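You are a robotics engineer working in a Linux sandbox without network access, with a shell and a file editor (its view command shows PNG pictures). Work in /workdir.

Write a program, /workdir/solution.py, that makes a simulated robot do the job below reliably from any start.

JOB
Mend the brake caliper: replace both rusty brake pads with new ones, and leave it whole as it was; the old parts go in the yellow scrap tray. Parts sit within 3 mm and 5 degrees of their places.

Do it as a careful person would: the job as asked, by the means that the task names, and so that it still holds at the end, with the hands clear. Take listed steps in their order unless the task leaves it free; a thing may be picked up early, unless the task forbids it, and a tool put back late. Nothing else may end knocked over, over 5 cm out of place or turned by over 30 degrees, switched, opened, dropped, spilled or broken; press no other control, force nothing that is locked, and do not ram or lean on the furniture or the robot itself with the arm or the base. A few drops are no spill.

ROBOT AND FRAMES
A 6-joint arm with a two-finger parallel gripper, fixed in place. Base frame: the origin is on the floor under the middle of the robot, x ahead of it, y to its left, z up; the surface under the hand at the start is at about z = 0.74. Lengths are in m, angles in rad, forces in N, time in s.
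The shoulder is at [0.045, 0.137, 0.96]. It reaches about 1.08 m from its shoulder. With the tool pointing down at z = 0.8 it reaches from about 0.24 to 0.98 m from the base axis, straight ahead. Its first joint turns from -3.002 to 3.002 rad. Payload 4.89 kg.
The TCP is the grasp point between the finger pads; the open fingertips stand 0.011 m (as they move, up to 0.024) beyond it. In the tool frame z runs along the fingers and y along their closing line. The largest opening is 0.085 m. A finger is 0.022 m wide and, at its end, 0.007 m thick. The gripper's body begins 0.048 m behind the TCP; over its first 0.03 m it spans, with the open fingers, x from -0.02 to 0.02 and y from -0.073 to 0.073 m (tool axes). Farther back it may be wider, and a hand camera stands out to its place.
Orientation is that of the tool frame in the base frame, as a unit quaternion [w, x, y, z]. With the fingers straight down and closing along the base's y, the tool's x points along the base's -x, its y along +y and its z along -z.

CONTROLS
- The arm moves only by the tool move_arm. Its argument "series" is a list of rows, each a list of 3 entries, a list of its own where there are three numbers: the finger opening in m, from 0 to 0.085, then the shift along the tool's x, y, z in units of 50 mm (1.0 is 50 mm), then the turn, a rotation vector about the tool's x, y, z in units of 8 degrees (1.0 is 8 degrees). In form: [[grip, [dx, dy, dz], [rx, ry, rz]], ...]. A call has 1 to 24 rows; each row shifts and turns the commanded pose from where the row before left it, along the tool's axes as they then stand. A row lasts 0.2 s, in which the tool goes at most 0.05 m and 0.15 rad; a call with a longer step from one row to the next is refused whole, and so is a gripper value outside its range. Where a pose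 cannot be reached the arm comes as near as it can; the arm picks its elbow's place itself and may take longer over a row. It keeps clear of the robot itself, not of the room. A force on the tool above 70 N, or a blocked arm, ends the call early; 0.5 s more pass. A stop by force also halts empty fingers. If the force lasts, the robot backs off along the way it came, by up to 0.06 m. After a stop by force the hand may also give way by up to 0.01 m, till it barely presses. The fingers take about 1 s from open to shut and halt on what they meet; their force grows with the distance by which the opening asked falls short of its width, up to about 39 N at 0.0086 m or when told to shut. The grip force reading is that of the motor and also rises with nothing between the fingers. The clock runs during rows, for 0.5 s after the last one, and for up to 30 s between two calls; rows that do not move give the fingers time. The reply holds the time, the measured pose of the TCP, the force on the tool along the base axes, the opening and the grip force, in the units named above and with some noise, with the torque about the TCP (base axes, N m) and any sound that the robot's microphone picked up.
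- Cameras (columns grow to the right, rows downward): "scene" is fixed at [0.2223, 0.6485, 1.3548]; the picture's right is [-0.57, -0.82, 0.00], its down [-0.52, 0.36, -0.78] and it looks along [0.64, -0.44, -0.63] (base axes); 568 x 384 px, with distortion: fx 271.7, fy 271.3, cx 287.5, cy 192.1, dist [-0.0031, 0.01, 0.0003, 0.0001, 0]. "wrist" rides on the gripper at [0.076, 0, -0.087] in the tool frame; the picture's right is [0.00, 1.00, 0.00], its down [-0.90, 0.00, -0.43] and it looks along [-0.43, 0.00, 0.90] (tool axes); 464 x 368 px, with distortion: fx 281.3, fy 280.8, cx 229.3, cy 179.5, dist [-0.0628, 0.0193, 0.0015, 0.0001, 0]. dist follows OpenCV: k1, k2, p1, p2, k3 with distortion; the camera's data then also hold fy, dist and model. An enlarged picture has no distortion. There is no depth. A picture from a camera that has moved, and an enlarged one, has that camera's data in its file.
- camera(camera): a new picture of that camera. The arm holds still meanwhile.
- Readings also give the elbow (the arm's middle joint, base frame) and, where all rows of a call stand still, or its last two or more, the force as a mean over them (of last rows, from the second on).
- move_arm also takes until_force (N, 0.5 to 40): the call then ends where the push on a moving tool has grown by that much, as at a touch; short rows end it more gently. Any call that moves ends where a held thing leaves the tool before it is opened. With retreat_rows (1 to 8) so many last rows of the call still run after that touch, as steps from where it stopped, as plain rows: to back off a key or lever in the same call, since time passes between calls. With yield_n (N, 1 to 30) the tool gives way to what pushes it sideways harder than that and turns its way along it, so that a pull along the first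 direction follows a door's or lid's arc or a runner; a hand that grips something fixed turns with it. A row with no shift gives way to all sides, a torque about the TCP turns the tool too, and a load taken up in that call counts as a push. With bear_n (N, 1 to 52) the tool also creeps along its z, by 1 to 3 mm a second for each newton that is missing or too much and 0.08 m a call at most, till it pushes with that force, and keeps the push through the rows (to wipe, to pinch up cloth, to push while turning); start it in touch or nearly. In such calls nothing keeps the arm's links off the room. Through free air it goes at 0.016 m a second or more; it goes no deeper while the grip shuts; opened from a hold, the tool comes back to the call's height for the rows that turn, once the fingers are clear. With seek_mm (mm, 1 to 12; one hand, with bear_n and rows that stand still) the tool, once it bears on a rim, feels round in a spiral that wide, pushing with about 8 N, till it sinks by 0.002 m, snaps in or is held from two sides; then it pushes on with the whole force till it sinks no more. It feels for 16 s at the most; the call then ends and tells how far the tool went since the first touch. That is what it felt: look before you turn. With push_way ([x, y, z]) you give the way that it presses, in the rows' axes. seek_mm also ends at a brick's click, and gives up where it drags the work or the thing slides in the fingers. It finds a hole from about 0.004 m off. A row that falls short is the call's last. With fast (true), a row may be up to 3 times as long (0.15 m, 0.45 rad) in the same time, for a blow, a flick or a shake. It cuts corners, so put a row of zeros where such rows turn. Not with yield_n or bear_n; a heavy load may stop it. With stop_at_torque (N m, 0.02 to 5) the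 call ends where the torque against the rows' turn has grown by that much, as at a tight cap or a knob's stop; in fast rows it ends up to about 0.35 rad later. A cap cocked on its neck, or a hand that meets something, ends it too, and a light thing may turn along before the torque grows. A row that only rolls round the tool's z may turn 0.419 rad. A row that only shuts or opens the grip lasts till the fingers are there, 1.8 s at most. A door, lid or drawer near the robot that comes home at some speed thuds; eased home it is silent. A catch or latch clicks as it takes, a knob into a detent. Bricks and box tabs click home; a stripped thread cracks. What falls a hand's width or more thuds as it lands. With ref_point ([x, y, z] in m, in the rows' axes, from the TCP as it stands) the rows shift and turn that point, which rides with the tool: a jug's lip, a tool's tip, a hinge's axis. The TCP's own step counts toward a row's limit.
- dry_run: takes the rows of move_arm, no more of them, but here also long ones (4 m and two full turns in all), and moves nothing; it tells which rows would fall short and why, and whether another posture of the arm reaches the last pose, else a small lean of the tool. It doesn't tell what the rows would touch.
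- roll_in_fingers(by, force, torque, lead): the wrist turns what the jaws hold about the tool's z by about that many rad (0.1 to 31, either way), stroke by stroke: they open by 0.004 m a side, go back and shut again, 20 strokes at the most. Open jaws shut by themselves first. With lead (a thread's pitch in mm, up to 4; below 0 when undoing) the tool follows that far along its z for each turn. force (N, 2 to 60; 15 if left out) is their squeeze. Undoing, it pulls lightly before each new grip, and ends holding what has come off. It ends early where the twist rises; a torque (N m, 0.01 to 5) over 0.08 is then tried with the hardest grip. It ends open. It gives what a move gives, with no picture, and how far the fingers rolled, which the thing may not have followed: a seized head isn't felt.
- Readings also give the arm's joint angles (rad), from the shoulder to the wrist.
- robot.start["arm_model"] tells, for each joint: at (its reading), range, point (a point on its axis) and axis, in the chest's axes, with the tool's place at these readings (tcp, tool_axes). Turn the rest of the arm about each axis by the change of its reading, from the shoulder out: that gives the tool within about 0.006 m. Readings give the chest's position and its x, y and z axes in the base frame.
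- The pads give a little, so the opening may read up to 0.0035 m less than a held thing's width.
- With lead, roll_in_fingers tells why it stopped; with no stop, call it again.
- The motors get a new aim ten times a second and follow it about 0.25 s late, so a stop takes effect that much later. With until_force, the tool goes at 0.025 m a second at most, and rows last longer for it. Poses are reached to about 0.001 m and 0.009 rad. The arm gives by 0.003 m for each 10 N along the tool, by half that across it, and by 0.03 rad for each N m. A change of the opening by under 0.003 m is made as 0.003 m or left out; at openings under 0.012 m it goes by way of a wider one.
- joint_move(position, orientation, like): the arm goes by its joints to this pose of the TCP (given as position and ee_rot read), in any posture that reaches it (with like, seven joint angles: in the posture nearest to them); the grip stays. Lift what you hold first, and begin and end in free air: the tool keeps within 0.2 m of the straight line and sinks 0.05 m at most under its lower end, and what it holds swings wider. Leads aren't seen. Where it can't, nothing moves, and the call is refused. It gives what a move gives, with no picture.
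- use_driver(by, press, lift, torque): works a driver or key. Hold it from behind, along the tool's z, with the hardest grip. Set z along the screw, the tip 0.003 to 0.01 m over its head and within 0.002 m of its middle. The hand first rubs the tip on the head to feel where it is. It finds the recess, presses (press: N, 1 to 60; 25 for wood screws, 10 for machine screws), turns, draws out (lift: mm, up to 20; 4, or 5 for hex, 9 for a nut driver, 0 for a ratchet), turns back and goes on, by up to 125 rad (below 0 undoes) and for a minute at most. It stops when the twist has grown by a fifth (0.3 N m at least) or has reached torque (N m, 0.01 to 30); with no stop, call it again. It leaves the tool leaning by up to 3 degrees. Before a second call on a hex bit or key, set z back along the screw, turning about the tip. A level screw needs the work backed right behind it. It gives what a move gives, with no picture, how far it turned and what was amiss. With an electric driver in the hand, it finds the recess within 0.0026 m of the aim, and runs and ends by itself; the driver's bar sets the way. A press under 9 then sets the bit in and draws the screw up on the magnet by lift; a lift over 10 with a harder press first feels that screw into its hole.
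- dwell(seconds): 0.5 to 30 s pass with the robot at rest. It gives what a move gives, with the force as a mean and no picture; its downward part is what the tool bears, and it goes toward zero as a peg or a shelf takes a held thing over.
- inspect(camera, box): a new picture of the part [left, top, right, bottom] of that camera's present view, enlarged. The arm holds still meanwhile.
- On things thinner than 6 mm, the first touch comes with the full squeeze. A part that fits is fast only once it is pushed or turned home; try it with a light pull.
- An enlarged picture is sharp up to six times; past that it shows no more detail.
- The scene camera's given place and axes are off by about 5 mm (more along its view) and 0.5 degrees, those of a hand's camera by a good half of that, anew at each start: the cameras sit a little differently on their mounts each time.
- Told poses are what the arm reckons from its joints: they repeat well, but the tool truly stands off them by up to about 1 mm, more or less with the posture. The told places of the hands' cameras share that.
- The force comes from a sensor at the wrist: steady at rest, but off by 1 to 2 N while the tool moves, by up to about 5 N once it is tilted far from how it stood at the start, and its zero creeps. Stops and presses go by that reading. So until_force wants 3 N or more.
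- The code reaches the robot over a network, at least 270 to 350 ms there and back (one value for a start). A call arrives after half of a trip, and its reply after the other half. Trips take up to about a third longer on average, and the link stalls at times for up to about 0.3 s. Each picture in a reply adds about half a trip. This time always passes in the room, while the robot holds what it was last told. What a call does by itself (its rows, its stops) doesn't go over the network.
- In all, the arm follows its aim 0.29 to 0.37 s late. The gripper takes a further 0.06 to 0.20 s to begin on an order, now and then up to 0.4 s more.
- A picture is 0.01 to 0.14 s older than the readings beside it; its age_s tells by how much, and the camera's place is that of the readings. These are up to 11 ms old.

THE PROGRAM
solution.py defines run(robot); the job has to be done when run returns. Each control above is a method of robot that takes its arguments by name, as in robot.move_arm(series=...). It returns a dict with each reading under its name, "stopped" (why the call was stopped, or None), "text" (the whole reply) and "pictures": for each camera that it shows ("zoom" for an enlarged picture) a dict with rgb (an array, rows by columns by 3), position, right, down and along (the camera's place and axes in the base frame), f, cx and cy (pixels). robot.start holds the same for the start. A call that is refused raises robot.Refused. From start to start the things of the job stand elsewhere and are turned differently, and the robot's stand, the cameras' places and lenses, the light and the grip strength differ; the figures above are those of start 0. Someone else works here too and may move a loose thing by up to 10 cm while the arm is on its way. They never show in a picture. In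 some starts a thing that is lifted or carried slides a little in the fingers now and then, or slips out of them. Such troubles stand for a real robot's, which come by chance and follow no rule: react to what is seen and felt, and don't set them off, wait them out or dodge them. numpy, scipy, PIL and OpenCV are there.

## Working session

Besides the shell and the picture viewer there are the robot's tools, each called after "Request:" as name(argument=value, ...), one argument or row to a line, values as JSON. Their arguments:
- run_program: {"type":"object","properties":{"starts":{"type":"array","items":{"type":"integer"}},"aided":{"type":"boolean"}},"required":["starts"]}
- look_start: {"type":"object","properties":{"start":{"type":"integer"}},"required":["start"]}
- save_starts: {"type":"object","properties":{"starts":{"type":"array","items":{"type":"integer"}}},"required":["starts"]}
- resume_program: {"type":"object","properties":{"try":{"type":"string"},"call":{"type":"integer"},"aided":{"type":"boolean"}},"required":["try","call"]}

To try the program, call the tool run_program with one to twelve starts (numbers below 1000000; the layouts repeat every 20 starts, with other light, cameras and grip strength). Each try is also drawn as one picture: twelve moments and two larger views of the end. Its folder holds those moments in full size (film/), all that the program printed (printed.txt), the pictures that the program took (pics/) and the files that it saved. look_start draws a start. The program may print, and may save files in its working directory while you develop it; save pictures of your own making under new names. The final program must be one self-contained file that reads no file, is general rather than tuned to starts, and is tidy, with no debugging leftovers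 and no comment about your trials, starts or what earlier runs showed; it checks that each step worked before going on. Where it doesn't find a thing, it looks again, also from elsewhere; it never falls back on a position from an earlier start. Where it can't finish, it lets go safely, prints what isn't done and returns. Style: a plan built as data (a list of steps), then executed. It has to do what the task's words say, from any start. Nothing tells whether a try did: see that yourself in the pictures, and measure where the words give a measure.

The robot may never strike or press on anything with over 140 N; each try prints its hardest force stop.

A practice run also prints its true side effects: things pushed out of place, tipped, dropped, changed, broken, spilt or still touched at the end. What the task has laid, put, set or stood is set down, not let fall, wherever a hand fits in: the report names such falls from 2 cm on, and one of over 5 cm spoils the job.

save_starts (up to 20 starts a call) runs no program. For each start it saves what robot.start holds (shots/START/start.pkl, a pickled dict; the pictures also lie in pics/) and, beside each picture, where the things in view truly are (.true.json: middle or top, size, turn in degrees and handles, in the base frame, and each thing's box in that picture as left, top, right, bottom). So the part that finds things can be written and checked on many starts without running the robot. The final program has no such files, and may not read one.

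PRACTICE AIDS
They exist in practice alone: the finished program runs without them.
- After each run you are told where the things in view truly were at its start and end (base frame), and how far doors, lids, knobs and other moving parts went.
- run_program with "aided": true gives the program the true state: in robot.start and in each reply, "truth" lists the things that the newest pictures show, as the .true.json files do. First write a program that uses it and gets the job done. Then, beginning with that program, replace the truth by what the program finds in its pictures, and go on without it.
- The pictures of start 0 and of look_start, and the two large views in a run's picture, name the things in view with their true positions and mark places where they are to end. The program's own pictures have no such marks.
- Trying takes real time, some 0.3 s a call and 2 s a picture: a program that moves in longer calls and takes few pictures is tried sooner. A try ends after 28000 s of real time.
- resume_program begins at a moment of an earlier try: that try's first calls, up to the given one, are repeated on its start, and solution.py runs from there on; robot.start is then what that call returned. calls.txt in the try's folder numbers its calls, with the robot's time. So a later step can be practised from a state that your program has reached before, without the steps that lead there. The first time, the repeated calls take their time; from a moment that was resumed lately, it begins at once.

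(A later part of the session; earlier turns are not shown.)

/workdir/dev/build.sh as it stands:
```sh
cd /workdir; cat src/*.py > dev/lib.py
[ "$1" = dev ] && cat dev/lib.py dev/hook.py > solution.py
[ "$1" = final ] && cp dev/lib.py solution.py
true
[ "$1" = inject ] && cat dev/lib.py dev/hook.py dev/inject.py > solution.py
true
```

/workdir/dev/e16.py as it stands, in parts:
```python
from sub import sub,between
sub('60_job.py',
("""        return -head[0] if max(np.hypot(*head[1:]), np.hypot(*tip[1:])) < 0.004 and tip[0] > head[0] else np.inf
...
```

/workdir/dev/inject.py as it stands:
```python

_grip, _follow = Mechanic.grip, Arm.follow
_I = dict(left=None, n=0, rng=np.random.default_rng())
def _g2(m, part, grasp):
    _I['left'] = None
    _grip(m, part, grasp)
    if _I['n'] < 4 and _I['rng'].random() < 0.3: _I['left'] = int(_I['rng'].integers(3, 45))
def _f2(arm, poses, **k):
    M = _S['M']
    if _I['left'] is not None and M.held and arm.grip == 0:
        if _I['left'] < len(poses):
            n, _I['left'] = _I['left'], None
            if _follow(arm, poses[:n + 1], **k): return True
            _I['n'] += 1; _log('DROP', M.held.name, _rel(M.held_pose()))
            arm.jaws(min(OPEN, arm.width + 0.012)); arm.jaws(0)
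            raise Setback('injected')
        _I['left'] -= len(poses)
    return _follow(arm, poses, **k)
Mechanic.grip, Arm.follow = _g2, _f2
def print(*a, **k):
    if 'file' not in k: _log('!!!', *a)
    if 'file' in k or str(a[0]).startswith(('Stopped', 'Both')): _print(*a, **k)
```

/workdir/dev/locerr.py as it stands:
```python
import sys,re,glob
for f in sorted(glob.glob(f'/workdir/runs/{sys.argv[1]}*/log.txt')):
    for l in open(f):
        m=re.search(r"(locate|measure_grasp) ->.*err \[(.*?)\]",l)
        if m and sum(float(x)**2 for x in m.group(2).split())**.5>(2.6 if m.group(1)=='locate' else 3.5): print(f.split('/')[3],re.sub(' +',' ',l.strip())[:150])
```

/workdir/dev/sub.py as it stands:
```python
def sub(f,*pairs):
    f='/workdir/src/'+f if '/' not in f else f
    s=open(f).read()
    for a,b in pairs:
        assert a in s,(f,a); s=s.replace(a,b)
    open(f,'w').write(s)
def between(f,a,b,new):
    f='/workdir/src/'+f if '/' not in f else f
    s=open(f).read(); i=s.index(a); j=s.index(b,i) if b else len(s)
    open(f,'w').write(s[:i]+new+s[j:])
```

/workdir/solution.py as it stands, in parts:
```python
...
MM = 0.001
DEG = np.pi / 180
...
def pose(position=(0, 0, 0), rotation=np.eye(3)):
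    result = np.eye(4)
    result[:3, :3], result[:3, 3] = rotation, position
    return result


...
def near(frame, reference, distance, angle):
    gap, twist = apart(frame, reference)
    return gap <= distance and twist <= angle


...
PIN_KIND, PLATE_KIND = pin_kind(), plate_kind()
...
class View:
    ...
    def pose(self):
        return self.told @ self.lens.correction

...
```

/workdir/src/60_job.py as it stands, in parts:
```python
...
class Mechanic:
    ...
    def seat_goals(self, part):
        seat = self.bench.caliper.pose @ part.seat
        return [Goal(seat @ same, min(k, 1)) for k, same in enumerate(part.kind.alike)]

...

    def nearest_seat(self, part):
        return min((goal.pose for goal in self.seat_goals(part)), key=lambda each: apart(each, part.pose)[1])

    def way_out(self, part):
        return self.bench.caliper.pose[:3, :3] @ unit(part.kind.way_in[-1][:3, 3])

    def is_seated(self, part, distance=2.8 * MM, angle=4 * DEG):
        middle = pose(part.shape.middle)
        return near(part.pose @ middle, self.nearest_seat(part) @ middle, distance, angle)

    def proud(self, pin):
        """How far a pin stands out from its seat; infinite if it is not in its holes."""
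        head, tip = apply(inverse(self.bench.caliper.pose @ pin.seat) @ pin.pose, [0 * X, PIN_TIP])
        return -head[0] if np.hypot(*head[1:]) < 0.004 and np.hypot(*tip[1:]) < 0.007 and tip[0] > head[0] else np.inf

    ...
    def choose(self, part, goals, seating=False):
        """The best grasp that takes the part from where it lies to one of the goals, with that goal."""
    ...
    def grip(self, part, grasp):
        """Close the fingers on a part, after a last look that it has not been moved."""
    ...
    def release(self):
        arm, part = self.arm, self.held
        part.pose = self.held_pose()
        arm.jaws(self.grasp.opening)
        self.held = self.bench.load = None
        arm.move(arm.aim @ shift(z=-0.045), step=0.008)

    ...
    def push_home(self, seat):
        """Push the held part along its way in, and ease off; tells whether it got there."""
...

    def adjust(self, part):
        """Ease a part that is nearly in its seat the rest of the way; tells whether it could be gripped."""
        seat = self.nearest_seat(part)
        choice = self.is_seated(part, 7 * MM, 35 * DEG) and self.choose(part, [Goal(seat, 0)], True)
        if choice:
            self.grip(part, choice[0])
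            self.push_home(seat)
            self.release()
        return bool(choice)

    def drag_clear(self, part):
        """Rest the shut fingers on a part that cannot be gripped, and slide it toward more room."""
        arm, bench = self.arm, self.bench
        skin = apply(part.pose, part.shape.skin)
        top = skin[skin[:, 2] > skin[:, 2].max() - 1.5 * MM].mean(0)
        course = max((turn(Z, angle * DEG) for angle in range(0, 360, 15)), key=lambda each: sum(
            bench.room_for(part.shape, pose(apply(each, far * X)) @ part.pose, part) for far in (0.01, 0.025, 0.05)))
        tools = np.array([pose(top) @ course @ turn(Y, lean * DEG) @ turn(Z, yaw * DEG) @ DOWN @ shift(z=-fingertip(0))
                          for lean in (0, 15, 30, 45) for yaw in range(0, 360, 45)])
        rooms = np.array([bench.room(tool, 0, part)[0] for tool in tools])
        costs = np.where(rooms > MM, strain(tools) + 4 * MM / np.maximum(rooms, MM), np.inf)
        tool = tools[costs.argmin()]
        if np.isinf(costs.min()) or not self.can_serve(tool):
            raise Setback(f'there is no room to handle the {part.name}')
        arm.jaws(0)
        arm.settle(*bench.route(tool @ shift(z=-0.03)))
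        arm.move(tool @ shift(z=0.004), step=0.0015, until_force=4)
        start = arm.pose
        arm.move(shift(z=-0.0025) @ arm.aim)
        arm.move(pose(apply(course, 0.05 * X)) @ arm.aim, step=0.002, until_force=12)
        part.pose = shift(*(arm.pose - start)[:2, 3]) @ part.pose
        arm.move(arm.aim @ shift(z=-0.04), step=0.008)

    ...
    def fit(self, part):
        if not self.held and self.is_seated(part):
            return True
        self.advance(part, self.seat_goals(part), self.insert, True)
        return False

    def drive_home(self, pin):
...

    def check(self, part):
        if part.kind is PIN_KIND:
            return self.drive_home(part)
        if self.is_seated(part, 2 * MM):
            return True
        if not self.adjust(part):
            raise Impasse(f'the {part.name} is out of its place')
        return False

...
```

Request:
run_program(
  starts=[733104,2000,3102,4203,5307,6408,7511,8614,9715,10817,11919,12010],
  aided=true,
)

```text
start 733104: the program ran to its end; ended at 918 s after 447 calls; force stops 0; side effects: none; picture: runs/022_start733104/film.png
truly, at the start (base frame, m): new brake pad middle [0.41, -0.671, 0.769], turned -11.0 degrees; new brake pad middle [0.593, -0.676, 0.769], turned 126.0 degrees; anti-rattle plate middle [0.714, -0.389, 0.837], turned -135.0 degrees; retaining pin middle [0.728, -0.369, 0.827], turned -135.0 degrees; retaining pin middle [0.694, -0.403, 0.827], turned -135.0 degrees; rusty brake pad middle [0.698, -0.372, 0.806], turned -135.0 degrees; rusty brake pad middle [0.731, -0.405, 0.806], turned 45.0 degrees; yellow scrap tray top [0.895, -0.215, 0.744], turned -135.0 degrees
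truly, at the end (base frame, m): new brake pad middle [0.701, -0.375, 0.806], turned -135.0 degrees; new brake pad middle [0.727, -0.402, 0.806], turned 45.0 degrees; anti-rattle plate middle [0.715, -0.388, 0.837], turned -135.0 degrees; retaining pin middle [0.728, -0.369, 0.827], turned -135.0 degrees; retaining pin middle [0.695, -0.403, 0.827], turned -135.0 degrees; rusty brake pad middle [0.938, -0.202, 0.748], turned 135.0 degrees; rusty brake pad middle [0.874, -0.264, 0.748], turned -45.0 degrees; yellow scrap tray top [0.895, -0.215, 0.744], turned -135.0 degrees; pad stand middle [0.523, -0.537, 0.752], turned -135.0 degrees; yellow scrap tray middle [0.895, -0.215, 0.755], turned -135.0 degrees; brake pad leaflet middle [1.012, -0.512, 0.873], turned -128.0 degrees
Both pads are replaced, and the caliper is whole again.

start 2000: the program ran to its end; ended at 900 s after 442 calls; force stops 0; side effects: none; picture: runs/022_start2000/film.png
truly, at the start (base frame, m): new brake pad middle [0.503, -0.372, 0.769], turned 151.0 degrees; new brake pad middle [0.524, -0.156, 0.769], turned -60.0 degrees; anti-rattle plate middle [0.68, -0.07, 0.837], turned -90.0 degrees; retaining pin middle [0.676, -0.046, 0.827], turned -90.0 degrees; retaining pin middle [0.676, -0.094, 0.827], turned -90.0 degrees; rusty brake pad middle [0.657, -0.07, 0.806], turned -90.0 degrees; rusty brake pad middle [0.703, -0.07, 0.806], turned 90.0 degrees; yellow scrap tray top [0.685, 0.18, 0.744], turned -90.0 degrees; pad stand middle [0.65, -0.31, 0.752], turned -90.0 degrees
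truly, at the end (base frame, m): new brake pad middle [0.661, -0.07, 0.806], turned -90.0 degrees; new brake pad middle [0.699, -0.07, 0.806], turned 90.0 degrees; anti-rattle plate middle [0.68, -0.07, 0.837], turned -90.0 degrees; retaining pin middle [0.676, -0.046, 0.827], turned -90.0 degrees; retaining pin middle [0.676, -0.094, 0.827], turned -90.0 degrees; rusty brake pad middle [0.706, 0.221, 0.748], turned -2.0 degrees; rusty brake pad middle [0.664, 0.137, 0.748], turned 180.0 degrees; yellow scrap tray top [0.685, 0.18, 0.744], turned -90.0 degrees; yellow scrap tray middle [0.685, 0.18, 0.755], turned -90.0 degrees; brake pad leaflet middle [0.999, -0.07, 0.873], turned -90.0 degrees; pad stand middle [0.65, -0.31, 0.752], turned -90.0 degrees
Both pads are replaced, and the caliper is whole again.

start 3102: the program ran to its end; ended at 955 s after 459 calls; force stops 0; side effects: none; picture: runs/022_start3102/film.png
truly, at the start (base frame, m): new brake pad middle [0.755, -0.426, 0.769], turned -102.0 degrees; new brake pad middle [0.694, -0.264, 0.769], turned -167.0 degrees; anti-rattle plate middle [0.63, -0.07, 0.837], turned -90.0 degrees; retaining pin middle [0.626, -0.046, 0.827], turned -90.0 degrees; retaining pin middle [0.626, -0.094, 0.827], turned -90.0 degrees; rusty brake pad middle [0.607, -0.07, 0.806], turned -90.0 degrees; rusty brake pad middle [0.653, -0.07, 0.806], turned 90.0 degrees; yellow scrap tray top [0.635, 0.18, 0.744], turned -90.0 degrees; pad stand middle [0.6, -0.31, 0.752], turned -90.0 degrees
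truly, at the end (base frame, m): new brake pad middle [0.611, -0.07, 0.806], turned -90.0 degrees; new brake pad middle [0.649, -0.07, 0.806], turned 90.0 degrees; anti-rattle plate middle [0.63, -0.07, 0.837], turned -90.0 degrees; retaining pin middle [0.626, -0.046, 0.827], turned -90.0 degrees; retaining pin middle [0.626, -0.094, 0.827], turned -90.0 degrees; rusty brake pad middle [0.657, 0.222, 0.748], turned 2.0 degrees; rusty brake pad middle [0.656, 0.136, 0.748], turned 180.0 degrees; yellow scrap tray top [0.635, 0.18, 0.744], turned -90.0 degrees; yellow scrap tray middle [0.635, 0.18, 0.755], turned -90.0 degrees; brake pad leaflet middle [0.916, -0.108, 0.873], turned -70.0 degrees; pad stand middle [0.6, -0.31, 0.752], turned -90.0 degrees
fit plate: the plate is no longer where it was seen
Both pads are replaced, and the caliper is whole again.

start 4203: the program ran to its end; ended at 933 s after 457 calls; force stops 0; side effects: none; picture: runs/022_start4203/film.png
truly, at the start (base frame, m): new brake pad middle [0.707, 0.215, 0.769], turned -38.0 degrees; new brake pad middle [0.577, 0.411, 0.769], turned 91.0 degrees; anti-rattle plate middle [0.46, 0.361, 0.837], turned -45.0 degrees; retaining pin middle [0.44, 0.374, 0.827], turned -45.0 degrees; retaining pin middle [0.474, 0.341, 0.827], turned -45.0 degrees; rusty brake pad middle [0.443, 0.344, 0.806], turned -45.0 degrees; rusty brake pad middle [0.476, 0.377, 0.806], turned 135.0 degrees; yellow scrap tray top [0.286, 0.541, 0.744], turned -45.0 degrees; yellow scrap tray middle [0.286, 0.541, 0.755], turned -45.0 degrees
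truly, at the end (base frame, m): new brake pad middle [0.446, 0.347, 0.806], turned -45.0 degrees; new brake pad middle [0.473, 0.374, 0.806], turned 135.0 degrees; anti-rattle plate middle [0.46, 0.36, 0.837], turned -45.0 degrees; retaining pin middle [0.44, 0.375, 0.827], turned -45.0 degrees; retaining pin middle [0.474, 0.341, 0.827], turned -45.0 degrees; rusty brake pad middle [0.272, 0.585, 0.748], turned 44.0 degrees; rusty brake pad middle [0.335, 0.517, 0.748], turned -138.0 degrees; yellow scrap tray top [0.286, 0.541, 0.744], turned -45.0 degrees; yellow scrap tray middle [0.286, 0.541, 0.755], turned -45.0 degrees; brake pad leaflet middle [0.637, 0.636, 0.873], turned -30.0 degrees; pad stand middle [0.608, 0.17, 0.752], turned -45.0 degrees
Both pads are replaced, and the caliper is whole again.

start 5307: the program ran to its end; ended at 884 s after 445 calls; force stops 0; side effects: none; picture: runs/022_start5307/film.png
truly, at the start (base frame, m): new brake pad middle [0.785, -0.226, 0.769], turned -102.0 degrees; new brake pad middle [0.804, -0.362, 0.769], turned 146.0 degrees; anti-rattle plate middle [0.68, -0.07, 0.837], turned -90.0 degrees; retaining pin middle [0.676, -0.046, 0.827], turned -90.0 degrees; retaining pin middle [0.676, -0.094, 0.827], turned -90.0 degrees; rusty brake pad middle [0.657, -0.07, 0.806], turned -90.0 degrees; rusty brake pad middle [0.703, -0.07, 0.806], turned 90.0 degrees; yellow scrap tray top [0.685, 0.18, 0.744], turned -90.0 degrees; yellow scrap tray middle [0.685, 0.18, 0.755], turned -90.0 degrees
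truly, at the end (base frame, m): new brake pad middle [0.661, -0.07, 0.806], turned -90.0 degrees; new brake pad middle [0.699, -0.07, 0.806], turned 90.0 degrees; anti-rattle plate middle [0.681, -0.07, 0.837], turned -89.0 degrees; retaining pin middle [0.676, -0.046, 0.827], turned -89.0 degrees; retaining pin middle [0.676, -0.094, 0.827], turned -90.0 degrees; rusty brake pad middle [0.705, 0.224, 0.748], turned 1.0 degrees; rusty brake pad middle [0.704, 0.137, 0.748], turned -178.0 degrees; yellow scrap tray top [0.685, 0.18, 0.744], turned -90.0 degrees; yellow scrap tray middle [0.685, 0.18, 0.755], turned -90.0 degrees; pad stand middle [0.65, -0.31, 0.752], turned -90.0 degrees; brake pad leaflet middle [0.994, -0.085, 0.873], turned -94.0 degrees
Both pads are replaced, and the caliper is whole again.

start 6408: the program ran to its end; ended at 915 s after 450 calls; force stops 0; side effects: none; picture: runs/022_start6408/film.png
truly, at the start (base frame, m): new brake pad middle [0.355, 0.386, 0.769], turned -24.0 degrees; new brake pad middle [0.524, 0.222, 0.769], turned -136.0 degrees; anti-rattle plate middle [0.53, 0.431, 0.837], turned -45.0 degrees; retaining pin middle [0.51, 0.445, 0.827], turned -45.0 degrees; retaining pin middle [0.544, 0.411, 0.827], turned -45.0 degrees; rusty brake pad middle [0.514, 0.415, 0.806], turned -45.0 degrees; rusty brake pad middle [0.547, 0.448, 0.806], turned 135.0 degrees; yellow scrap tray top [0.357, 0.612, 0.744], turned -45.0 degrees; pad stand middle [0.679, 0.24, 0.752], turned -45.0 degrees
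truly, at the end (base frame, m): new brake pad middle [0.517, 0.418, 0.806], turned -46.0 degrees; new brake pad middle [0.544, 0.445, 0.806], turned 135.0 degrees; anti-rattle plate middle [0.53, 0.431, 0.837], turned -45.0 degrees; retaining pin middle [0.51, 0.445, 0.827], turned -45.0 degrees; retaining pin middle [0.544, 0.411, 0.827], turned -45.0 degrees; rusty brake pad middle [0.341, 0.66, 0.748], turned 49.0 degrees; rusty brake pad middle [0.401, 0.597, 0.748], turned -136.0 degrees; yellow scrap tray top [0.357, 0.612, 0.744], turned -45.0 degrees; yellow scrap tray middle [0.357, 0.612, 0.755], turned -45.0 degrees; brake pad leaflet middle [0.697, 0.672, 0.873], turned -25.0 degrees; pad stand middle [0.679, 0.24, 0.752], turned -45.0 degrees
Both pads are replaced, and the caliper is whole again.

start 7511: the program ran to its end; ended at 934 s after 446 calls; force stops 0; side effects: none; picture: runs/022_start7511/film.png
truly, at the start (base frame, m): new brake pad middle [0.615, -0.375, 0.769], turned 37.0 degrees; new brake pad middle [0.439, -0.309, 0.769], turned -80.0 degrees; anti-rattle plate middle [0.58, -0.12, 0.837], turned -90.0 degrees; retaining pin middle [0.576, -0.096, 0.827], turned -90.0 degrees; retaining pin middle [0.576, -0.144, 0.827], turned -90.0 degrees; rusty brake pad middle [0.557, -0.12, 0.806], turned -90.0 degrees; rusty brake pad middle [0.603, -0.12, 0.806], turned 90.0 degrees; yellow scrap tray top [0.585, 0.13, 0.744], turned -90.0 degrees; pad stand middle [0.55, -0.36, 0.752], turned -90.0 degrees; brake pad leaflet middle [0.82, -0.238, 0.873], turned -106.0 degrees
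truly, at the end (base frame, m): new brake pad middle [0.599, -0.12, 0.806], turned 90.0 degrees; new brake pad middle [0.561, -0.12, 0.806], turned -90.0 degrees; anti-rattle plate middle [0.58, -0.119, 0.837], turned -90.0 degrees; retaining pin middle [0.576, -0.096, 0.827], turned -90.0 degrees; retaining pin middle [0.576, -0.144, 0.827], turned -90.0 degrees; rusty brake pad middle [0.604, 0.084, 0.748], turned -1.0 degrees; rusty brake pad middle [0.605, 0.173, 0.748], turned 180.0 degrees; yellow scrap tray top [0.585, 0.13, 0.744], turned -90.0 degrees; yellow scrap tray middle [0.585, 0.13, 0.755], turned -90.0 degrees; brake pad leaflet middle [0.82, -0.238, 0.873], turned -106.0 degrees; pad stand middle [0.55, -0.36, 0.752], turned -90.0 degrees
Both pads are replaced, and the caliper is whole again.

start 8614: the program ran to its end; ended at 943 s after 445 calls; force stops 0; side effects: none; picture: runs/022_start8614/film.png
truly, at the start (base frame, m): new brake pad middle [0.33, 0.291, 0.769], turned -43.0 degrees; new brake pad middle [0.815, 0.385, 0.769], turned -68.0 degrees; anti-rattle plate middle [0.53, 0.431, 0.837], turned -45.0 degrees; retaining pin middle [0.51, 0.445, 0.827], turned -45.0 degrees; retaining pin middle [0.544, 0.411, 0.827], turned -45.0 degrees; rusty brake pad middle [0.514, 0.415, 0.806], turned -45.0 degrees; rusty brake pad middle [0.547, 0.448, 0.806], turned 135.0 degrees; yellow scrap tray top [0.357, 0.612, 0.744], turned -45.0 degrees; yellow scrap tray middle [0.357, 0.612, 0.755], turned -45.0 degrees
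truly, at the end (base frame, m): new brake pad middle [0.517, 0.418, 0.806], turned -45.0 degrees; new brake pad middle [0.544, 0.445, 0.806], turned 135.0 degrees; anti-rattle plate middle [0.531, 0.431, 0.837], turned -45.0 degrees; retaining pin middle [0.511, 0.445, 0.827], turned -45.0 degrees; retaining pin middle [0.544, 0.411, 0.827], turned -45.0 degrees; rusty brake pad middle [0.343, 0.653, 0.748], turned 44.0 degrees; rusty brake pad middle [0.406, 0.59, 0.748], turned -135.0 degrees; yellow scrap tray top [0.357, 0.612, 0.744], turned -45.0 degrees; brake pad leaflet middle [0.678, 0.667, 0.873], turned -46.0 degrees; yellow scrap tray middle [0.357, 0.612, 0.755], turned -45.0 degrees; pad stand middle [0.679, 0.24, 0.752], turned -45.0 degrees
Both pads are replaced, and the caliper is whole again.

start 9715: the program ran to its end; ended at 943 s after 451 calls; force stops 0; side effects: none; picture: runs/022_start9715/film.png
truly, at the start (base frame, m): new brake pad middle [0.759, 0.159, 0.769], turned -97.0 degrees; new brake pad middle [0.594, 0.267, 0.769], turned 126.0 degrees; anti-rattle plate middle [0.53, 0.431, 0.837], turned -45.0 degrees; retaining pin middle [0.51, 0.445, 0.827], turned -45.0 degrees; retaining pin middle [0.544, 0.411, 0.827], turned -45.0 degrees; rusty brake pad middle [0.514, 0.415, 0.806], turned -45.0 degrees; rusty brake pad middle [0.547, 0.448, 0.806], turned 135.0 degrees; yellow scrap tray top [0.357, 0.612, 0.744], turned -45.0 degrees; pad stand middle [0.785, 0.258, 0.752], turned -77.0 degrees
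truly, at the end (base frame, m): new brake pad middle [0.517, 0.418, 0.806], turned -45.0 degrees; new brake pad middle [0.544, 0.444, 0.806], turned 135.0 degrees; anti-rattle plate middle [0.53, 0.432, 0.837], turned -45.0 degrees; retaining pin middle [0.51, 0.445, 0.827], turned -45.0 degrees; retaining pin middle [0.544, 0.411, 0.827], turned -45.0 degrees; rusty brake pad middle [0.342, 0.655, 0.748], turned 46.0 degrees; rusty brake pad middle [0.407, 0.589, 0.748], turned -139.0 degrees; yellow scrap tray top [0.357, 0.612, 0.744], turned -45.0 degrees; yellow scrap tray middle [0.357, 0.612, 0.755], turned -45.0 degrees; brake pad leaflet middle [0.652, 0.695, 0.873], turned -62.0 degrees; pad stand middle [0.785, 0.258, 0.752], turned -77.0 degrees
Both pads are replaced, and the caliper is whole again.

start 10817: the program ran to its end; ended at 919 s after 456 calls; force stops 0; side effects: none; picture: runs/022_start10817/film.png
truly, at the start (base frame, m): new brake pad middle [0.514, 0.182, 0.769], turned -46.0 degrees; new brake pad middle [0.774, 0.245, 0.769], turned 91.0 degrees; anti-rattle plate middle [0.495, 0.396, 0.837], turned -45.0 degrees; retaining pin middle [0.475, 0.41, 0.827], turned -45.0 degrees; retaining pin middle [0.509, 0.376, 0.827], turned -45.0 degrees; rusty brake pad middle [0.479, 0.379, 0.806], turned -45.0 degrees; rusty brake pad middle [0.512, 0.412, 0.806], turned 135.0 degrees; yellow scrap tray top [0.322, 0.576, 0.744], turned -45.0 degrees; brake pad leaflet middle [0.716, 0.556, 0.873], turned -45.0 degrees; pad stand middle [0.676, 0.252, 0.752], turned -38.0 degrees
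truly, at the end (base frame, m): new brake pad middle [0.482, 0.382, 0.806], turned -45.0 degrees; new brake pad middle [0.508, 0.41, 0.806], turned 135.0 degrees; anti-rattle plate middle [0.495, 0.396, 0.837], turned -45.0 degrees; retaining pin middle [0.475, 0.41, 0.827], turned -45.0 degrees; retaining pin middle [0.509, 0.376, 0.827], turned -45.0 degrees; rusty brake pad middle [0.306, 0.622, 0.748], turned 46.0 degrees; rusty brake pad middle [0.364, 0.561, 0.748], turned -135.0 degrees; yellow scrap tray top [0.322, 0.576, 0.744], turned -45.0 degrees; yellow scrap tray middle [0.322, 0.576, 0.755], turned -45.0 degrees; brake pad leaflet middle [0.716, 0.556, 0.873], turned -45.0 degrees; pad stand middle [0.676, 0.252, 0.752], turned -38.0 degrees
Both pads are replaced, and the caliper is whole again.

start 11919: the program ran to its end; ended at 945 s after 436 calls; force stops 0; side effects: none; picture: runs/022_start11919/film.png
truly, at the start (base frame, m): new brake pad middle [0.521, 0.042, 0.769], turned 17.0 degrees; new brake pad middle [0.52, -0.326, 0.769], turned -101.0 degrees; anti-rattle plate middle [0.68, 0.03, 0.837], turned -90.0 degrees; retaining pin middle [0.676, 0.054, 0.827], turned -90.0 degrees; retaining pin middle [0.676, 0.006, 0.827], turned -90.0 degrees; rusty brake pad middle [0.657, 0.03, 0.806], turned -90.0 degrees; rusty brake pad middle [0.703, 0.03, 0.806], turned 90.0 degrees; yellow scrap tray top [0.685, 0.28, 0.744], turned -90.0 degrees
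truly, at the end (base frame, m): new brake pad middle [0.661, 0.03, 0.806], turned -90.0 degrees; new brake pad middle [0.699, 0.03, 0.806], turned 90.0 degrees; anti-rattle plate middle [0.68, 0.03, 0.837], turned -90.0 degrees; retaining pin middle [0.676, 0.054, 0.827], turned -90.0 degrees; retaining pin middle [0.676, 0.006, 0.827], turned -90.0 degrees; rusty brake pad middle [0.707, 0.321, 0.748], turned 1.0 degrees; rusty brake pad middle [0.706, 0.233, 0.748], turned -179.0 degrees; yellow scrap tray top [0.685, 0.28, 0.744], turned -90.0 degrees; brake pad leaflet middle [0.931, 0.146, 0.873], turned -103.0 degrees; yellow scrap tray middle [0.685, 0.28, 0.755], turned -90.0 degrees; pad stand middle [0.65, -0.21, 0.752], turned -90.0 degrees
Both pads are replaced, and the caliper is whole again.

start 12010: the program ran to its end; ended at 968 s after 458 calls; force stops 0; side effects: none; picture: runs/022_start12010/film.png
truly, at the start (base frame, m): new brake pad middle [0.777, 0.179, 0.769], turned -24.0 degrees; new brake pad middle [0.449, 0.205, 0.769], turned 107.0 degrees; anti-rattle plate middle [0.46, 0.431, 0.837], turned -45.0 degrees; retaining pin middle [0.44, 0.445, 0.827], turned -45.0 degrees; retaining pin middle [0.474, 0.411, 0.827], turned -45.0 degrees; rusty brake pad middle [0.443, 0.415, 0.806], turned -45.0 degrees; rusty brake pad middle [0.476, 0.448, 0.806], turned 135.0 degrees; yellow scrap tray top [0.287, 0.612, 0.744], turned -45.0 degrees; yellow scrap tray middle [0.287, 0.612, 0.755], turned -45.0 degrees; brake pad leaflet middle [0.67, 0.496, 0.873], turned -40.0 degrees
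truly, at the end (base frame, m): new brake pad middle [0.446, 0.418, 0.806], turned -45.0 degrees; new brake pad middle [0.473, 0.444, 0.806], turned 135.0 degrees; anti-rattle plate middle [0.46, 0.431, 0.837], turned -46.0 degrees; retaining pin middle [0.44, 0.445, 0.827], turned -45.0 degrees; retaining pin middle [0.474, 0.411, 0.827], turned -45.0 degrees; rusty brake pad middle [0.269, 0.659, 0.748], turned 48.0 degrees; rusty brake pad middle [0.33, 0.593, 0.748], turned -131.0 degrees; yellow scrap tray top [0.287, 0.612, 0.744], turned -45.0 degrees; brake pad leaflet middle [0.67, 0.496, 0.873], turned -40.0 degrees; yellow scrap tray middle [0.287, 0.612, 0.755], turned -45.0 degrees; pad stand middle [0.608, 0.24, 0.752], turned -45.0 degrees
Both pads are replaced, and the caliper is whole again.
```

```bash
cd /workdir/dev; for r in 022_start2000 022_start6408 022_start7511; do grep "locate ->" ../runs/$r/log.txt | tail -2 | sed 's/  */ /g'; done; echo; n=$(grep "check right pin" ../runs/015_start20/log.txt ../runs/017_start55/log.txt 2>/dev/null | head -1); echo $n; sed -n '/check right pin/,$p' ../runs/017_start55/log.txt | grep "locate\|choose\|perform" | sed 's/  */ /g' | cut -c1-170; python locerr.py 022
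```

```text
 435 883 locate -> ('right pin', '[-50.0 -23.8 85.8 32.3 -0.8 0.1]', 'err [0.2 0.1 -0.3] y-90.0 t91')
 441 895 locate -> ('left pin', '[-50.1 24.4 86.2 26.5 -1.0 0.1]', 'err [0.1 0.3 0.2] y-90.0 t91')
 443 897 locate -> ('right pin', '[-49.4 -24.1 84.2 35.0 -1.1 -0.2]', 'err [1.1 0.5 -1.9] y-45.0 t91')
 449 910 locate -> ('left pin', '[-50.1 24.1 86.2 29.2 -0.7 -0.2]', 'err [0.5 0.8 -0.1] y-45.0 t91')
 439 918 locate -> ('right pin', '[-49.8 -23.9 85.5 28.0 -0.6 0.2]', 'err [0.0 0.1 -0.9] y-90.0 t91')
 445 930 locate -> ('left pin', '[-50.0 24.6 85.9 30.9 -0.9 -0.3]', 'err [-0.2 0.1 -0.4] y-90.0 t91')

../runs/015_start20/log.txt: 440 929 perform =========== check right pin (real 843 cpu 137)
 507 1072 perform =========== check right pin (real 918 cpu 175)
 513 1083 locate -> ('right pin', '[-50.0 -23.8 86.0 33.1 -0.6 -0.0]', 'err [0.6 -0.2 -0.4] y120.0 t91')
 519 1083 choose -> ('w13 o22 [-8.7 0.0 23.3 11.0 -144.3 83.3] c2.3', 'tilt 31 15', '[-50.0 -24.0 87.0 60.0 -0.0 0.0]')
 540 1132 locate -> ('right pin', '[-50.2 -24.3 86.5 58.2 2.7 -1.1]', 'err [0.3 -0.3 -2.6] y137.0 t89')
 546 1132 choose -> ('w13 o28 [-8.9 0.0 20.7 6.0 -149.8 86.5] c1.6', 'tilt 6 8', '[-50.0 -24.0 87.0 60.0 -0.0 0.0]')
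 567 1180 locate -> ('right pin', '[-50.0 -24.2 86.2 59.1 1.3 -0.7]', 'err [0.6 -0.4 -1.7] y134.0 t91')
 567 1180 perform =========== check left pin (real 1007 cpu 195)
 573 1193 locate -> ('left pin', '[-50.0 24.2 86.3 28.7 -0.7 -0.0]', 'err [-0.1 0.4 0.0] y134.0 t91')
 579 1193 choose -> ('w13 o22 [-8.7 0.0 23.3 -0.0 -165.0 -0.0] c2.3', 'tilt 32 15', '[-50.0 24.0 87.0 0.0 0.0 0.0]')
 600 1242 locate -> ('left pin', '[-49.7 24.1 86.7 1.4 0.2 0.0]', 'err [0.2 0.5 -0.3] y135.0 t90')
```

```bash
cd /workdir/dev; cat > e17.py <<'EOF'
from sub import sub,between
sub('60_job.py',
("""    def check(self, part):
        if part.kind is PIN_KIND:
            return self.drive_home(part)
""","""    def check(self, part):
"""))
between('60_job.py',"    def nearest_seat(self, part):","    def way_out(self",'''    def seats_near(self, part, distance=2.8 * MM, angle=4 * DEG):
        """Those of its seat goals that the part is close to."""
        middle = pose(part.shape.middle)
        return [goal for goal in self.seat_goals(part) if near(part.pose @ middle, goal.pose @ middle, distance, angle)]

''')
between('60_job.py',"    def is_seated(self","    def proud(self","")
between('60_job.py',"    def adjust(self","    def drag_clear(self",'''    def adjust(self, part):
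        """Ease and turn a part that is nearly in its seat the rest of the way; tells whether it could be gripped."""
        goals = self.seats_near(part, 7 * MM, 40 * DEG)
        choice = goals and self.choose(part, goals, True)
        if choice:
            self.grip(part, choice[0])
            self.push_home(choice[1])
            self.release()
        return bool(choice)

''')
sub('60_job.py',("self.is_seated(part)","self.seats_near(part)"),("self.is_seated(part, 2 * MM)","self.seats_near(part, 2 * MM)"))
EOF
python e17.py; grep -n "is_seated\|nearest_seat\|seats_near" ../src/*.py hook.py inject.py; cd ..; sh dev/build.sh dev; awk 'length>120 {print FILENAME": "FNR": "length}' src/*.py; python -m py_compile solution.py; rm -rf __pycache__
```

```text
../src/60_job.py:63:    def seats_near(self, part, distance=2.8 * MM, angle=4 * DEG):
../src/60_job.py:293:        goals = self.seats_near(part, 7 * MM, 40 * DEG)
../src/60_job.py:379:        if not self.held and self.seats_near(part):
../src/60_job.py:395:        if self.seats_near(part, 2 * MM):
```

Request:
run_program(
  starts=[108,13001,14105,15206,16309,17412,18513,19616,20718,21804],
  aided=true,
)

```text
start 108: the program ran to its end; ended at 1175 s after 567 calls; force stops 0; side effects: none; picture: runs/023_start108/film.png
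truly, at the start (base frame, m): new brake pad middle [0.355, 0.386, 0.769], turned -24.0 degrees; new brake pad middle [0.524, 0.221, 0.769], turned -137.0 degrees; anti-rattle plate middle [0.53, 0.431, 0.837], turned -45.0 degrees; retaining pin middle [0.51, 0.445, 0.827], turned -45.0 degrees; retaining pin middle [0.544, 0.411, 0.827], turned -45.0 degrees; rusty brake pad middle [0.514, 0.415, 0.806], turned -45.0 degrees; rusty brake pad middle [0.547, 0.448, 0.806], turned 135.0 degrees; yellow scrap tray top [0.357, 0.612, 0.744], turned -45.0 degrees; pad stand middle [0.679, 0.24, 0.752], turned -45.0 degrees; yellow scrap tray middle [0.357, 0.612, 0.755], turned -45.0 degrees
truly, at the end (base frame, m): new brake pad middle [0.544, 0.445, 0.806], turned 135.0 degrees; new brake pad middle [0.517, 0.418, 0.806], turned -45.0 degrees; anti-rattle plate middle [0.529, 0.431, 0.837], turned -45.0 degrees; retaining pin middle [0.51, 0.445, 0.827], turned -46.0 degrees; retaining pin middle [0.544, 0.411, 0.827], turned -46.0 degrees; rusty brake pad middle [0.344, 0.653, 0.748], turned 44.0 degrees; rusty brake pad middle [0.406, 0.592, 0.748], turned -135.0 degrees; yellow scrap tray top [0.357, 0.612, 0.744], turned -45.0 degrees; yellow scrap tray middle [0.357, 0.612, 0.755], turned -45.0 degrees; brake pad leaflet middle [0.698, 0.671, 0.873], turned -25.0 degrees; pad stand middle [0.679, 0.24, 0.752], turned -45.0 degrees
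fit near new pad: stopped in row 5: the held thing left the tool
check left pin: the fingers met something on their way to the left pin
Both pads are replaced, and the caliper is whole again.

start 13001: the program ran to its end; ended at 1040 s after 495 calls; force stops 0; side effects: none; picture: runs/023_start13001/film.png
truly, at the start (base frame, m): new brake pad middle [0.745, 0.327, 0.769], turned 176.0 degrees; new brake pad middle [0.72, 0.498, 0.769], turned 19.0 degrees; anti-rattle plate middle [0.53, 0.502, 0.837], turned -45.0 degrees; retaining pin middle [0.51, 0.516, 0.827], turned -45.0 degrees; retaining pin middle [0.544, 0.482, 0.827], turned -45.0 degrees; rusty brake pad middle [0.514, 0.485, 0.806], turned -45.0 degrees; rusty brake pad middle [0.547, 0.518, 0.806], turned 135.0 degrees; yellow scrap tray top [0.357, 0.682, 0.744], turned -45.0 degrees; pad stand middle [0.679, 0.311, 0.752], turned -45.0 degrees
truly, at the end (base frame, m): new brake pad middle [0.544, 0.516, 0.806], turned 135.0 degrees; new brake pad middle [0.517, 0.488, 0.806], turned -45.0 degrees; anti-rattle plate middle [0.531, 0.501, 0.837], turned -45.0 degrees; retaining pin middle [0.51, 0.516, 0.827], turned -46.0 degrees; retaining pin middle [0.544, 0.482, 0.827], turned -46.0 degrees; rusty brake pad middle [0.339, 0.729, 0.748], turned 44.0 degrees; rusty brake pad middle [0.404, 0.66, 0.748], turned -135.0 degrees; yellow scrap tray top [0.361, 0.678, 0.744], turned -45.0 degrees; yellow scrap tray middle [0.361, 0.678, 0.755], turned -45.0 degrees; pad stand middle [0.679, 0.311, 0.752], turned -45.0 degrees; brake pad leaflet middle [0.663, 0.801, 0.873], turned -47.0 degrees
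Both pads are replaced, and the caliper is whole again.

start 14105: the program ran to its end; ended at 1187 s after 580 calls; force stops 0; side effects: none; picture: runs/023_start14105/film.png
truly, at the start (base frame, m): new brake pad middle [0.772, 0.048, 0.769], turned -86.0 degrees; new brake pad middle [0.72, 0.472, 0.748], turned -68.0 degrees; anti-rattle plate middle [0.601, 0.431, 0.837], turned -45.0 degrees; retaining pin middle [0.581, 0.445, 0.827], turned -45.0 degrees; retaining pin middle [0.615, 0.411, 0.827], turned -45.0 degrees; rusty brake pad middle [0.585, 0.415, 0.806], turned -45.0 degrees; rusty brake pad middle [0.618, 0.448, 0.806], turned 135.0 degrees; yellow scrap tray top [0.428, 0.612, 0.744], turned -45.0 degrees; yellow scrap tray middle [0.428, 0.612, 0.755], turned -45.0 degrees
truly, at the end (base frame, m): new brake pad middle [0.614, 0.444, 0.806], turned 135.0 degrees; new brake pad middle [0.588, 0.418, 0.806], turned -45.0 degrees; anti-rattle plate middle [0.601, 0.431, 0.837], turned -45.0 degrees; retaining pin middle [0.581, 0.445, 0.827], turned -45.0 degrees; retaining pin middle [0.615, 0.411, 0.827], turned -46.0 degrees; rusty brake pad middle [0.414, 0.656, 0.748], turned 44.0 degrees; rusty brake pad middle [0.447, 0.569, 0.748], turned -135.0 degrees; yellow scrap tray top [0.428, 0.612, 0.744], turned -45.0 degrees; yellow scrap tray middle [0.428, 0.612, 0.755], turned -45.0 degrees; pad stand middle [0.75, 0.24, 0.752], turned -45.0 degrees; brake pad leaflet middle [0.773, 0.695, 0.873], turned -44.0 degrees
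Both pads are replaced, and the caliper is whole again.

start 15206: the program ran to its end; ended at 1215 s after 594 calls; force stops 0; side effects: none; picture: runs/023_start15206/film.png
truly, at the start (base frame, m): new brake pad middle [0.381, 0.418, 0.748], turned -165.0 degrees; new brake pad middle [0.363, 0.326, 0.769], turned 103.0 degrees; anti-rattle plate middle [0.424, 0.537, 0.837], turned -45.0 degrees; retaining pin middle [0.404, 0.551, 0.827], turned -45.0 degrees; retaining pin middle [0.438, 0.517, 0.827], turned -45.0 degrees; rusty brake pad middle [0.408, 0.521, 0.806], turned -45.0 degrees; rusty brake pad middle [0.441, 0.554, 0.806], turned 135.0 degrees; yellow scrap tray top [0.251, 0.718, 0.744], turned -45.0 degrees; pad stand middle [0.573, 0.346, 0.752], turned -45.0 degrees
truly, at the end (base frame, m): new brake pad middle [0.411, 0.524, 0.806], turned -45.0 degrees; new brake pad middle [0.438, 0.551, 0.806], turned 135.0 degrees; anti-rattle plate middle [0.425, 0.537, 0.837], turned -45.0 degrees; retaining pin middle [0.404, 0.551, 0.827], turned -45.0 degrees; retaining pin middle [0.438, 0.518, 0.827], turned -45.0 degrees; rusty brake pad middle [0.235, 0.763, 0.748], turned 45.0 degrees; rusty brake pad middle [0.3, 0.697, 0.748], turned -135.0 degrees; yellow scrap tray top [0.251, 0.718, 0.744], turned -45.0 degrees; yellow scrap tray middle [0.251, 0.718, 0.755], turned -45.0 degrees; pad stand middle [0.573, 0.346, 0.752], turned -45.0 degrees; brake pad leaflet middle [0.622, 0.77, 0.873], turned -38.0 degrees
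fit plate: stopped in row 6: the held thing left the tool
Both pads are replaced, and the caliper is whole again.

start 16309: the program ran to its end; ended at 1035 s after 519 calls; force stops 0; side effects: none; picture: runs/023_start16309/film.png
truly, at the start (base frame, m): new brake pad middle [0.499, 0.28, 0.769], turned -179.0 degrees; new brake pad middle [0.554, 0.159, 0.769], turned -109.0 degrees; anti-rattle plate middle [0.495, 0.467, 0.837], turned -45.0 degrees; retaining pin middle [0.475, 0.481, 0.827], turned -45.0 degrees; retaining pin middle [0.509, 0.447, 0.827], turned -45.0 degrees; rusty brake pad middle [0.479, 0.45, 0.806], turned -45.0 degrees; rusty brake pad middle [0.512, 0.483, 0.806], turned 135.0 degrees; yellow scrap tray top [0.322, 0.647, 0.744], turned -45.0 degrees; pad stand middle [0.644, 0.276, 0.752], turned -45.0 degrees
truly, at the end (base frame, m): new brake pad middle [0.509, 0.479, 0.806], turned 135.0 degrees; new brake pad middle [0.481, 0.453, 0.806], turned -45.0 degrees; anti-rattle plate middle [0.494, 0.466, 0.837], turned -45.0 degrees; retaining pin middle [0.475, 0.48, 0.827], turned -46.0 degrees; retaining pin middle [0.509, 0.447, 0.827], turned -46.0 degrees; rusty brake pad middle [0.309, 0.691, 0.748], turned 49.0 degrees; rusty brake pad middle [0.372, 0.624, 0.748], turned -136.0 degrees; yellow scrap tray top [0.322, 0.647, 0.744], turned -45.0 degrees; brake pad leaflet middle [0.623, 0.715, 0.873], turned -35.0 degrees; yellow scrap tray middle [0.322, 0.647, 0.755], turned -45.0 degrees; pad stand middle [0.644, 0.276, 0.752], turned -45.0 degrees
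Both pads are replaced, and the caliper is whole again.

start 17412: the program ran to its end; ended at 1115 s after 543 calls; force stops 0; side effects: none; picture: runs/023_start17412/film.png
truly, at the start (base frame, m): new brake pad middle [0.367, -0.417, 0.761], turned -45.0 degrees; new brake pad middle [0.36, -0.65, 0.769], turned 99.0 degrees; anti-rattle plate middle [0.502, -0.389, 0.837], turned -135.0 degrees; retaining pin middle [0.516, -0.369, 0.827], turned -135.0 degrees; retaining pin middle [0.482, -0.403, 0.827], turned -135.0 degrees; rusty brake pad middle [0.486, -0.372, 0.806], turned -135.0 degrees; rusty brake pad middle [0.518, -0.405, 0.806], turned 45.0 degrees; yellow scrap tray top [0.682, -0.216, 0.744], turned -135.0 degrees; pad stand middle [0.311, -0.538, 0.752], turned -135.0 degrees
truly, at the end (base frame, m): new brake pad middle [0.489, -0.375, 0.806], turned -135.0 degrees; new brake pad middle [0.515, -0.403, 0.806], turned 45.0 degrees; anti-rattle plate middle [0.502, -0.389, 0.837], turned -135.0 degrees; retaining pin middle [0.516, -0.369, 0.827], turned -136.0 degrees; retaining pin middle [0.482, -0.403, 0.827], turned -136.0 degrees; rusty brake pad middle [0.726, -0.2, 0.748], turned -47.0 degrees; rusty brake pad middle [0.664, -0.263, 0.748], turned 134.0 degrees; yellow scrap tray top [0.682, -0.216, 0.744], turned -135.0 degrees; pad stand middle [0.311, -0.538, 0.752], turned -135.0 degrees; yellow scrap tray middle [0.682, -0.216, 0.755], turned -135.0 degrees; brake pad leaflet middle [0.744, -0.622, 0.873], turned -137.0 degrees
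Both pads are replaced, and the caliper is whole again.

start 18513: the program ran to its end; ended at 1092 s after 524 calls; force stops 0; side effects: none; picture: runs/023_start18513/film.png
truly, at the start (base frame, m): new brake pad middle [0.718, 0.468, 0.769], turned 143.0 degrees; new brake pad middle [0.347, 0.522, 0.748], turned 99.0 degrees; anti-rattle plate middle [0.46, 0.573, 0.837], turned -45.0 degrees; retaining pin middle [0.44, 0.587, 0.827], turned -45.0 degrees; retaining pin middle [0.474, 0.553, 0.827], turned -45.0 degrees; rusty brake pad middle [0.443, 0.556, 0.806], turned -45.0 degrees; rusty brake pad middle [0.476, 0.589, 0.806], turned 135.0 degrees; yellow scrap tray top [0.286, 0.753, 0.744], turned -45.0 degrees; pad stand middle [0.608, 0.382, 0.752], turned -45.0 degrees
truly, at the end (base frame, m): new brake pad middle [0.473, 0.586, 0.806], turned 135.0 degrees; new brake pad middle [0.447, 0.559, 0.806], turned -45.0 degrees; anti-rattle plate middle [0.459, 0.573, 0.837], turned -44.0 degrees; retaining pin middle [0.44, 0.587, 0.827], turned -46.0 degrees; retaining pin middle [0.473, 0.553, 0.827], turned -46.0 degrees; rusty brake pad middle [0.272, 0.797, 0.748], turned 46.0 degrees; rusty brake pad middle [0.336, 0.731, 0.748], turned -135.0 degrees; yellow scrap tray top [0.286, 0.753, 0.744], turned -45.0 degrees; yellow scrap tray middle [0.286, 0.753, 0.755], turned -45.0 degrees; brake pad leaflet middle [0.627, 0.789, 0.873], turned -58.0 degrees; pad stand middle [0.608, 0.382, 0.752], turned -45.0 degrees
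Both pads are replaced, and the caliper is whole again.

start 19616: the program ran to its end; ended at 1309 s after 633 calls; force stops 0; side effects: none; picture: runs/023_start19616/film.png
truly, at the start (base frame, m): new brake pad middle [0.502, -0.268, 0.761], turned -44.0 degrees; new brake pad middle [0.646, -0.416, 0.769], turned -147.0 degrees; anti-rattle plate middle [0.643, -0.247, 0.837], turned -135.0 degrees; retaining pin middle [0.657, -0.227, 0.827], turned -135.0 degrees; retaining pin middle [0.623, -0.261, 0.827], turned -135.0 degrees; rusty brake pad middle [0.627, -0.231, 0.806], turned -135.0 degrees; rusty brake pad middle [0.66, -0.264, 0.806], turned 45.0 degrees; yellow scrap tray top [0.824, -0.074, 0.744], turned -135.0 degrees
truly, at the end (base frame, m): new brake pad middle [0.63, -0.235, 0.806], turned -135.0 degrees; new brake pad middle [0.656, -0.261, 0.806], turned 45.0 degrees; anti-rattle plate middle [0.644, -0.248, 0.837], turned -135.0 degrees; retaining pin middle [0.658, -0.228, 0.827], turned -135.0 degrees; retaining pin middle [0.624, -0.262, 0.827], turned -135.0 degrees; rusty brake pad middle [0.868, -0.059, 0.748], turned 135.0 degrees; rusty brake pad middle [0.802, -0.124, 0.748], turned -45.0 degrees; yellow scrap tray top [0.824, -0.074, 0.744], turned -135.0 degrees; yellow scrap tray middle [0.824, -0.074, 0.755], turned -135.0 degrees; pad stand middle [0.453, -0.396, 0.752], turned -135.0 degrees; brake pad leaflet middle [0.957, -0.398, 0.873], turned -145.0 degrees
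fit far new pad: stopped in row 13: the held thing left the tool
Both pads are replaced, and the caliper is whole again.

start 20718: the program ran to its end; ended at 1058 s after 526 calls; force stops 0; side effects: none; picture: runs/023_start20718/film.png
truly, at the start (base frame, m): new brake pad middle [0.582, -0.135, 0.769], turned 79.0 degrees; new brake pad middle [0.832, -0.218, 0.769], turned -172.0 degrees; anti-rattle plate middle [0.78, -0.07, 0.837], turned -90.0 degrees; retaining pin middle [0.776, -0.046, 0.827], turned -90.0 degrees; retaining pin middle [0.776, -0.094, 0.827], turned -90.0 degrees; rusty brake pad middle [0.757, -0.07, 0.806], turned -90.0 degrees; rusty brake pad middle [0.803, -0.07, 0.806], turned 90.0 degrees; yellow scrap tray top [0.785, 0.18, 0.744], turned -90.0 degrees
truly, at the end (base frame, m): new brake pad middle [0.799, -0.07, 0.806], turned 90.0 degrees; new brake pad middle [0.761, -0.07, 0.806], turned -90.0 degrees; anti-rattle plate middle [0.78, -0.07, 0.837], turned -90.0 degrees; retaining pin middle [0.776, -0.046, 0.827], turned -91.0 degrees; retaining pin middle [0.776, -0.094, 0.827], turned -90.0 degrees; rusty brake pad middle [0.806, 0.222, 0.748], turned 4.0 degrees; rusty brake pad middle [0.806, 0.135, 0.748], turned -179.0 degrees; yellow scrap tray top [0.785, 0.18, 0.744], turned -90.0 degrees; yellow scrap tray middle [0.785, 0.18, 0.755], turned -90.0 degrees; pad stand middle [0.75, -0.31, 0.752], turned -90.0 degrees; brake pad leaflet middle [1.106, -0.095, 0.873], turned -98.0 degrees
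fit plate: the plate is no longer where it was seen
Both pads are replaced, and the caliper is whole again.

start 21804: the program ran to its end; ended at 1039 s after 519 calls; force stops 0; side effects: none; picture: runs/023_start21804/film.png
truly, at the start (base frame, m): new brake pad middle [0.41, -0.671, 0.769], turned -11.0 degrees; new brake pad middle [0.593, -0.676, 0.769], turned 126.0 degrees; anti-rattle plate middle [0.714, -0.389, 0.837], turned -135.0 degrees; retaining pin middle [0.728, -0.369, 0.827], turned -135.0 degrees; retaining pin middle [0.694, -0.403, 0.827], turned -135.0 degrees; rusty brake pad middle [0.698, -0.372, 0.806], turned -135.0 degrees; rusty brake pad middle [0.731, -0.405, 0.806], turned 45.0 degrees; yellow scrap tray top [0.895, -0.215, 0.744], turned -135.0 degrees
truly, at the end (base frame, m): new brake pad middle [0.701, -0.375, 0.806], turned -135.0 degrees; new brake pad middle [0.728, -0.402, 0.806], turned 45.0 degrees; anti-rattle plate middle [0.714, -0.389, 0.837], turned -134.0 degrees; retaining pin middle [0.728, -0.369, 0.827], turned -136.0 degrees; retaining pin middle [0.694, -0.403, 0.827], turned -135.0 degrees; rusty brake pad middle [0.939, -0.199, 0.748], turned 135.0 degrees; rusty brake pad middle [0.876, -0.265, 0.748], turned 134.0 degrees; yellow scrap tray top [0.895, -0.215, 0.744], turned -135.0 degrees; yellow scrap tray middle [0.895, -0.215, 0.755], turned -135.0 degrees; brake pad leaflet middle [1.012, -0.512, 0.873], turned -128.0 degrees; pad stand middle [0.523, -0.537, 0.752], turned -135.0 degrees
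Both pads are replaced, and the caliper is whole again.
```

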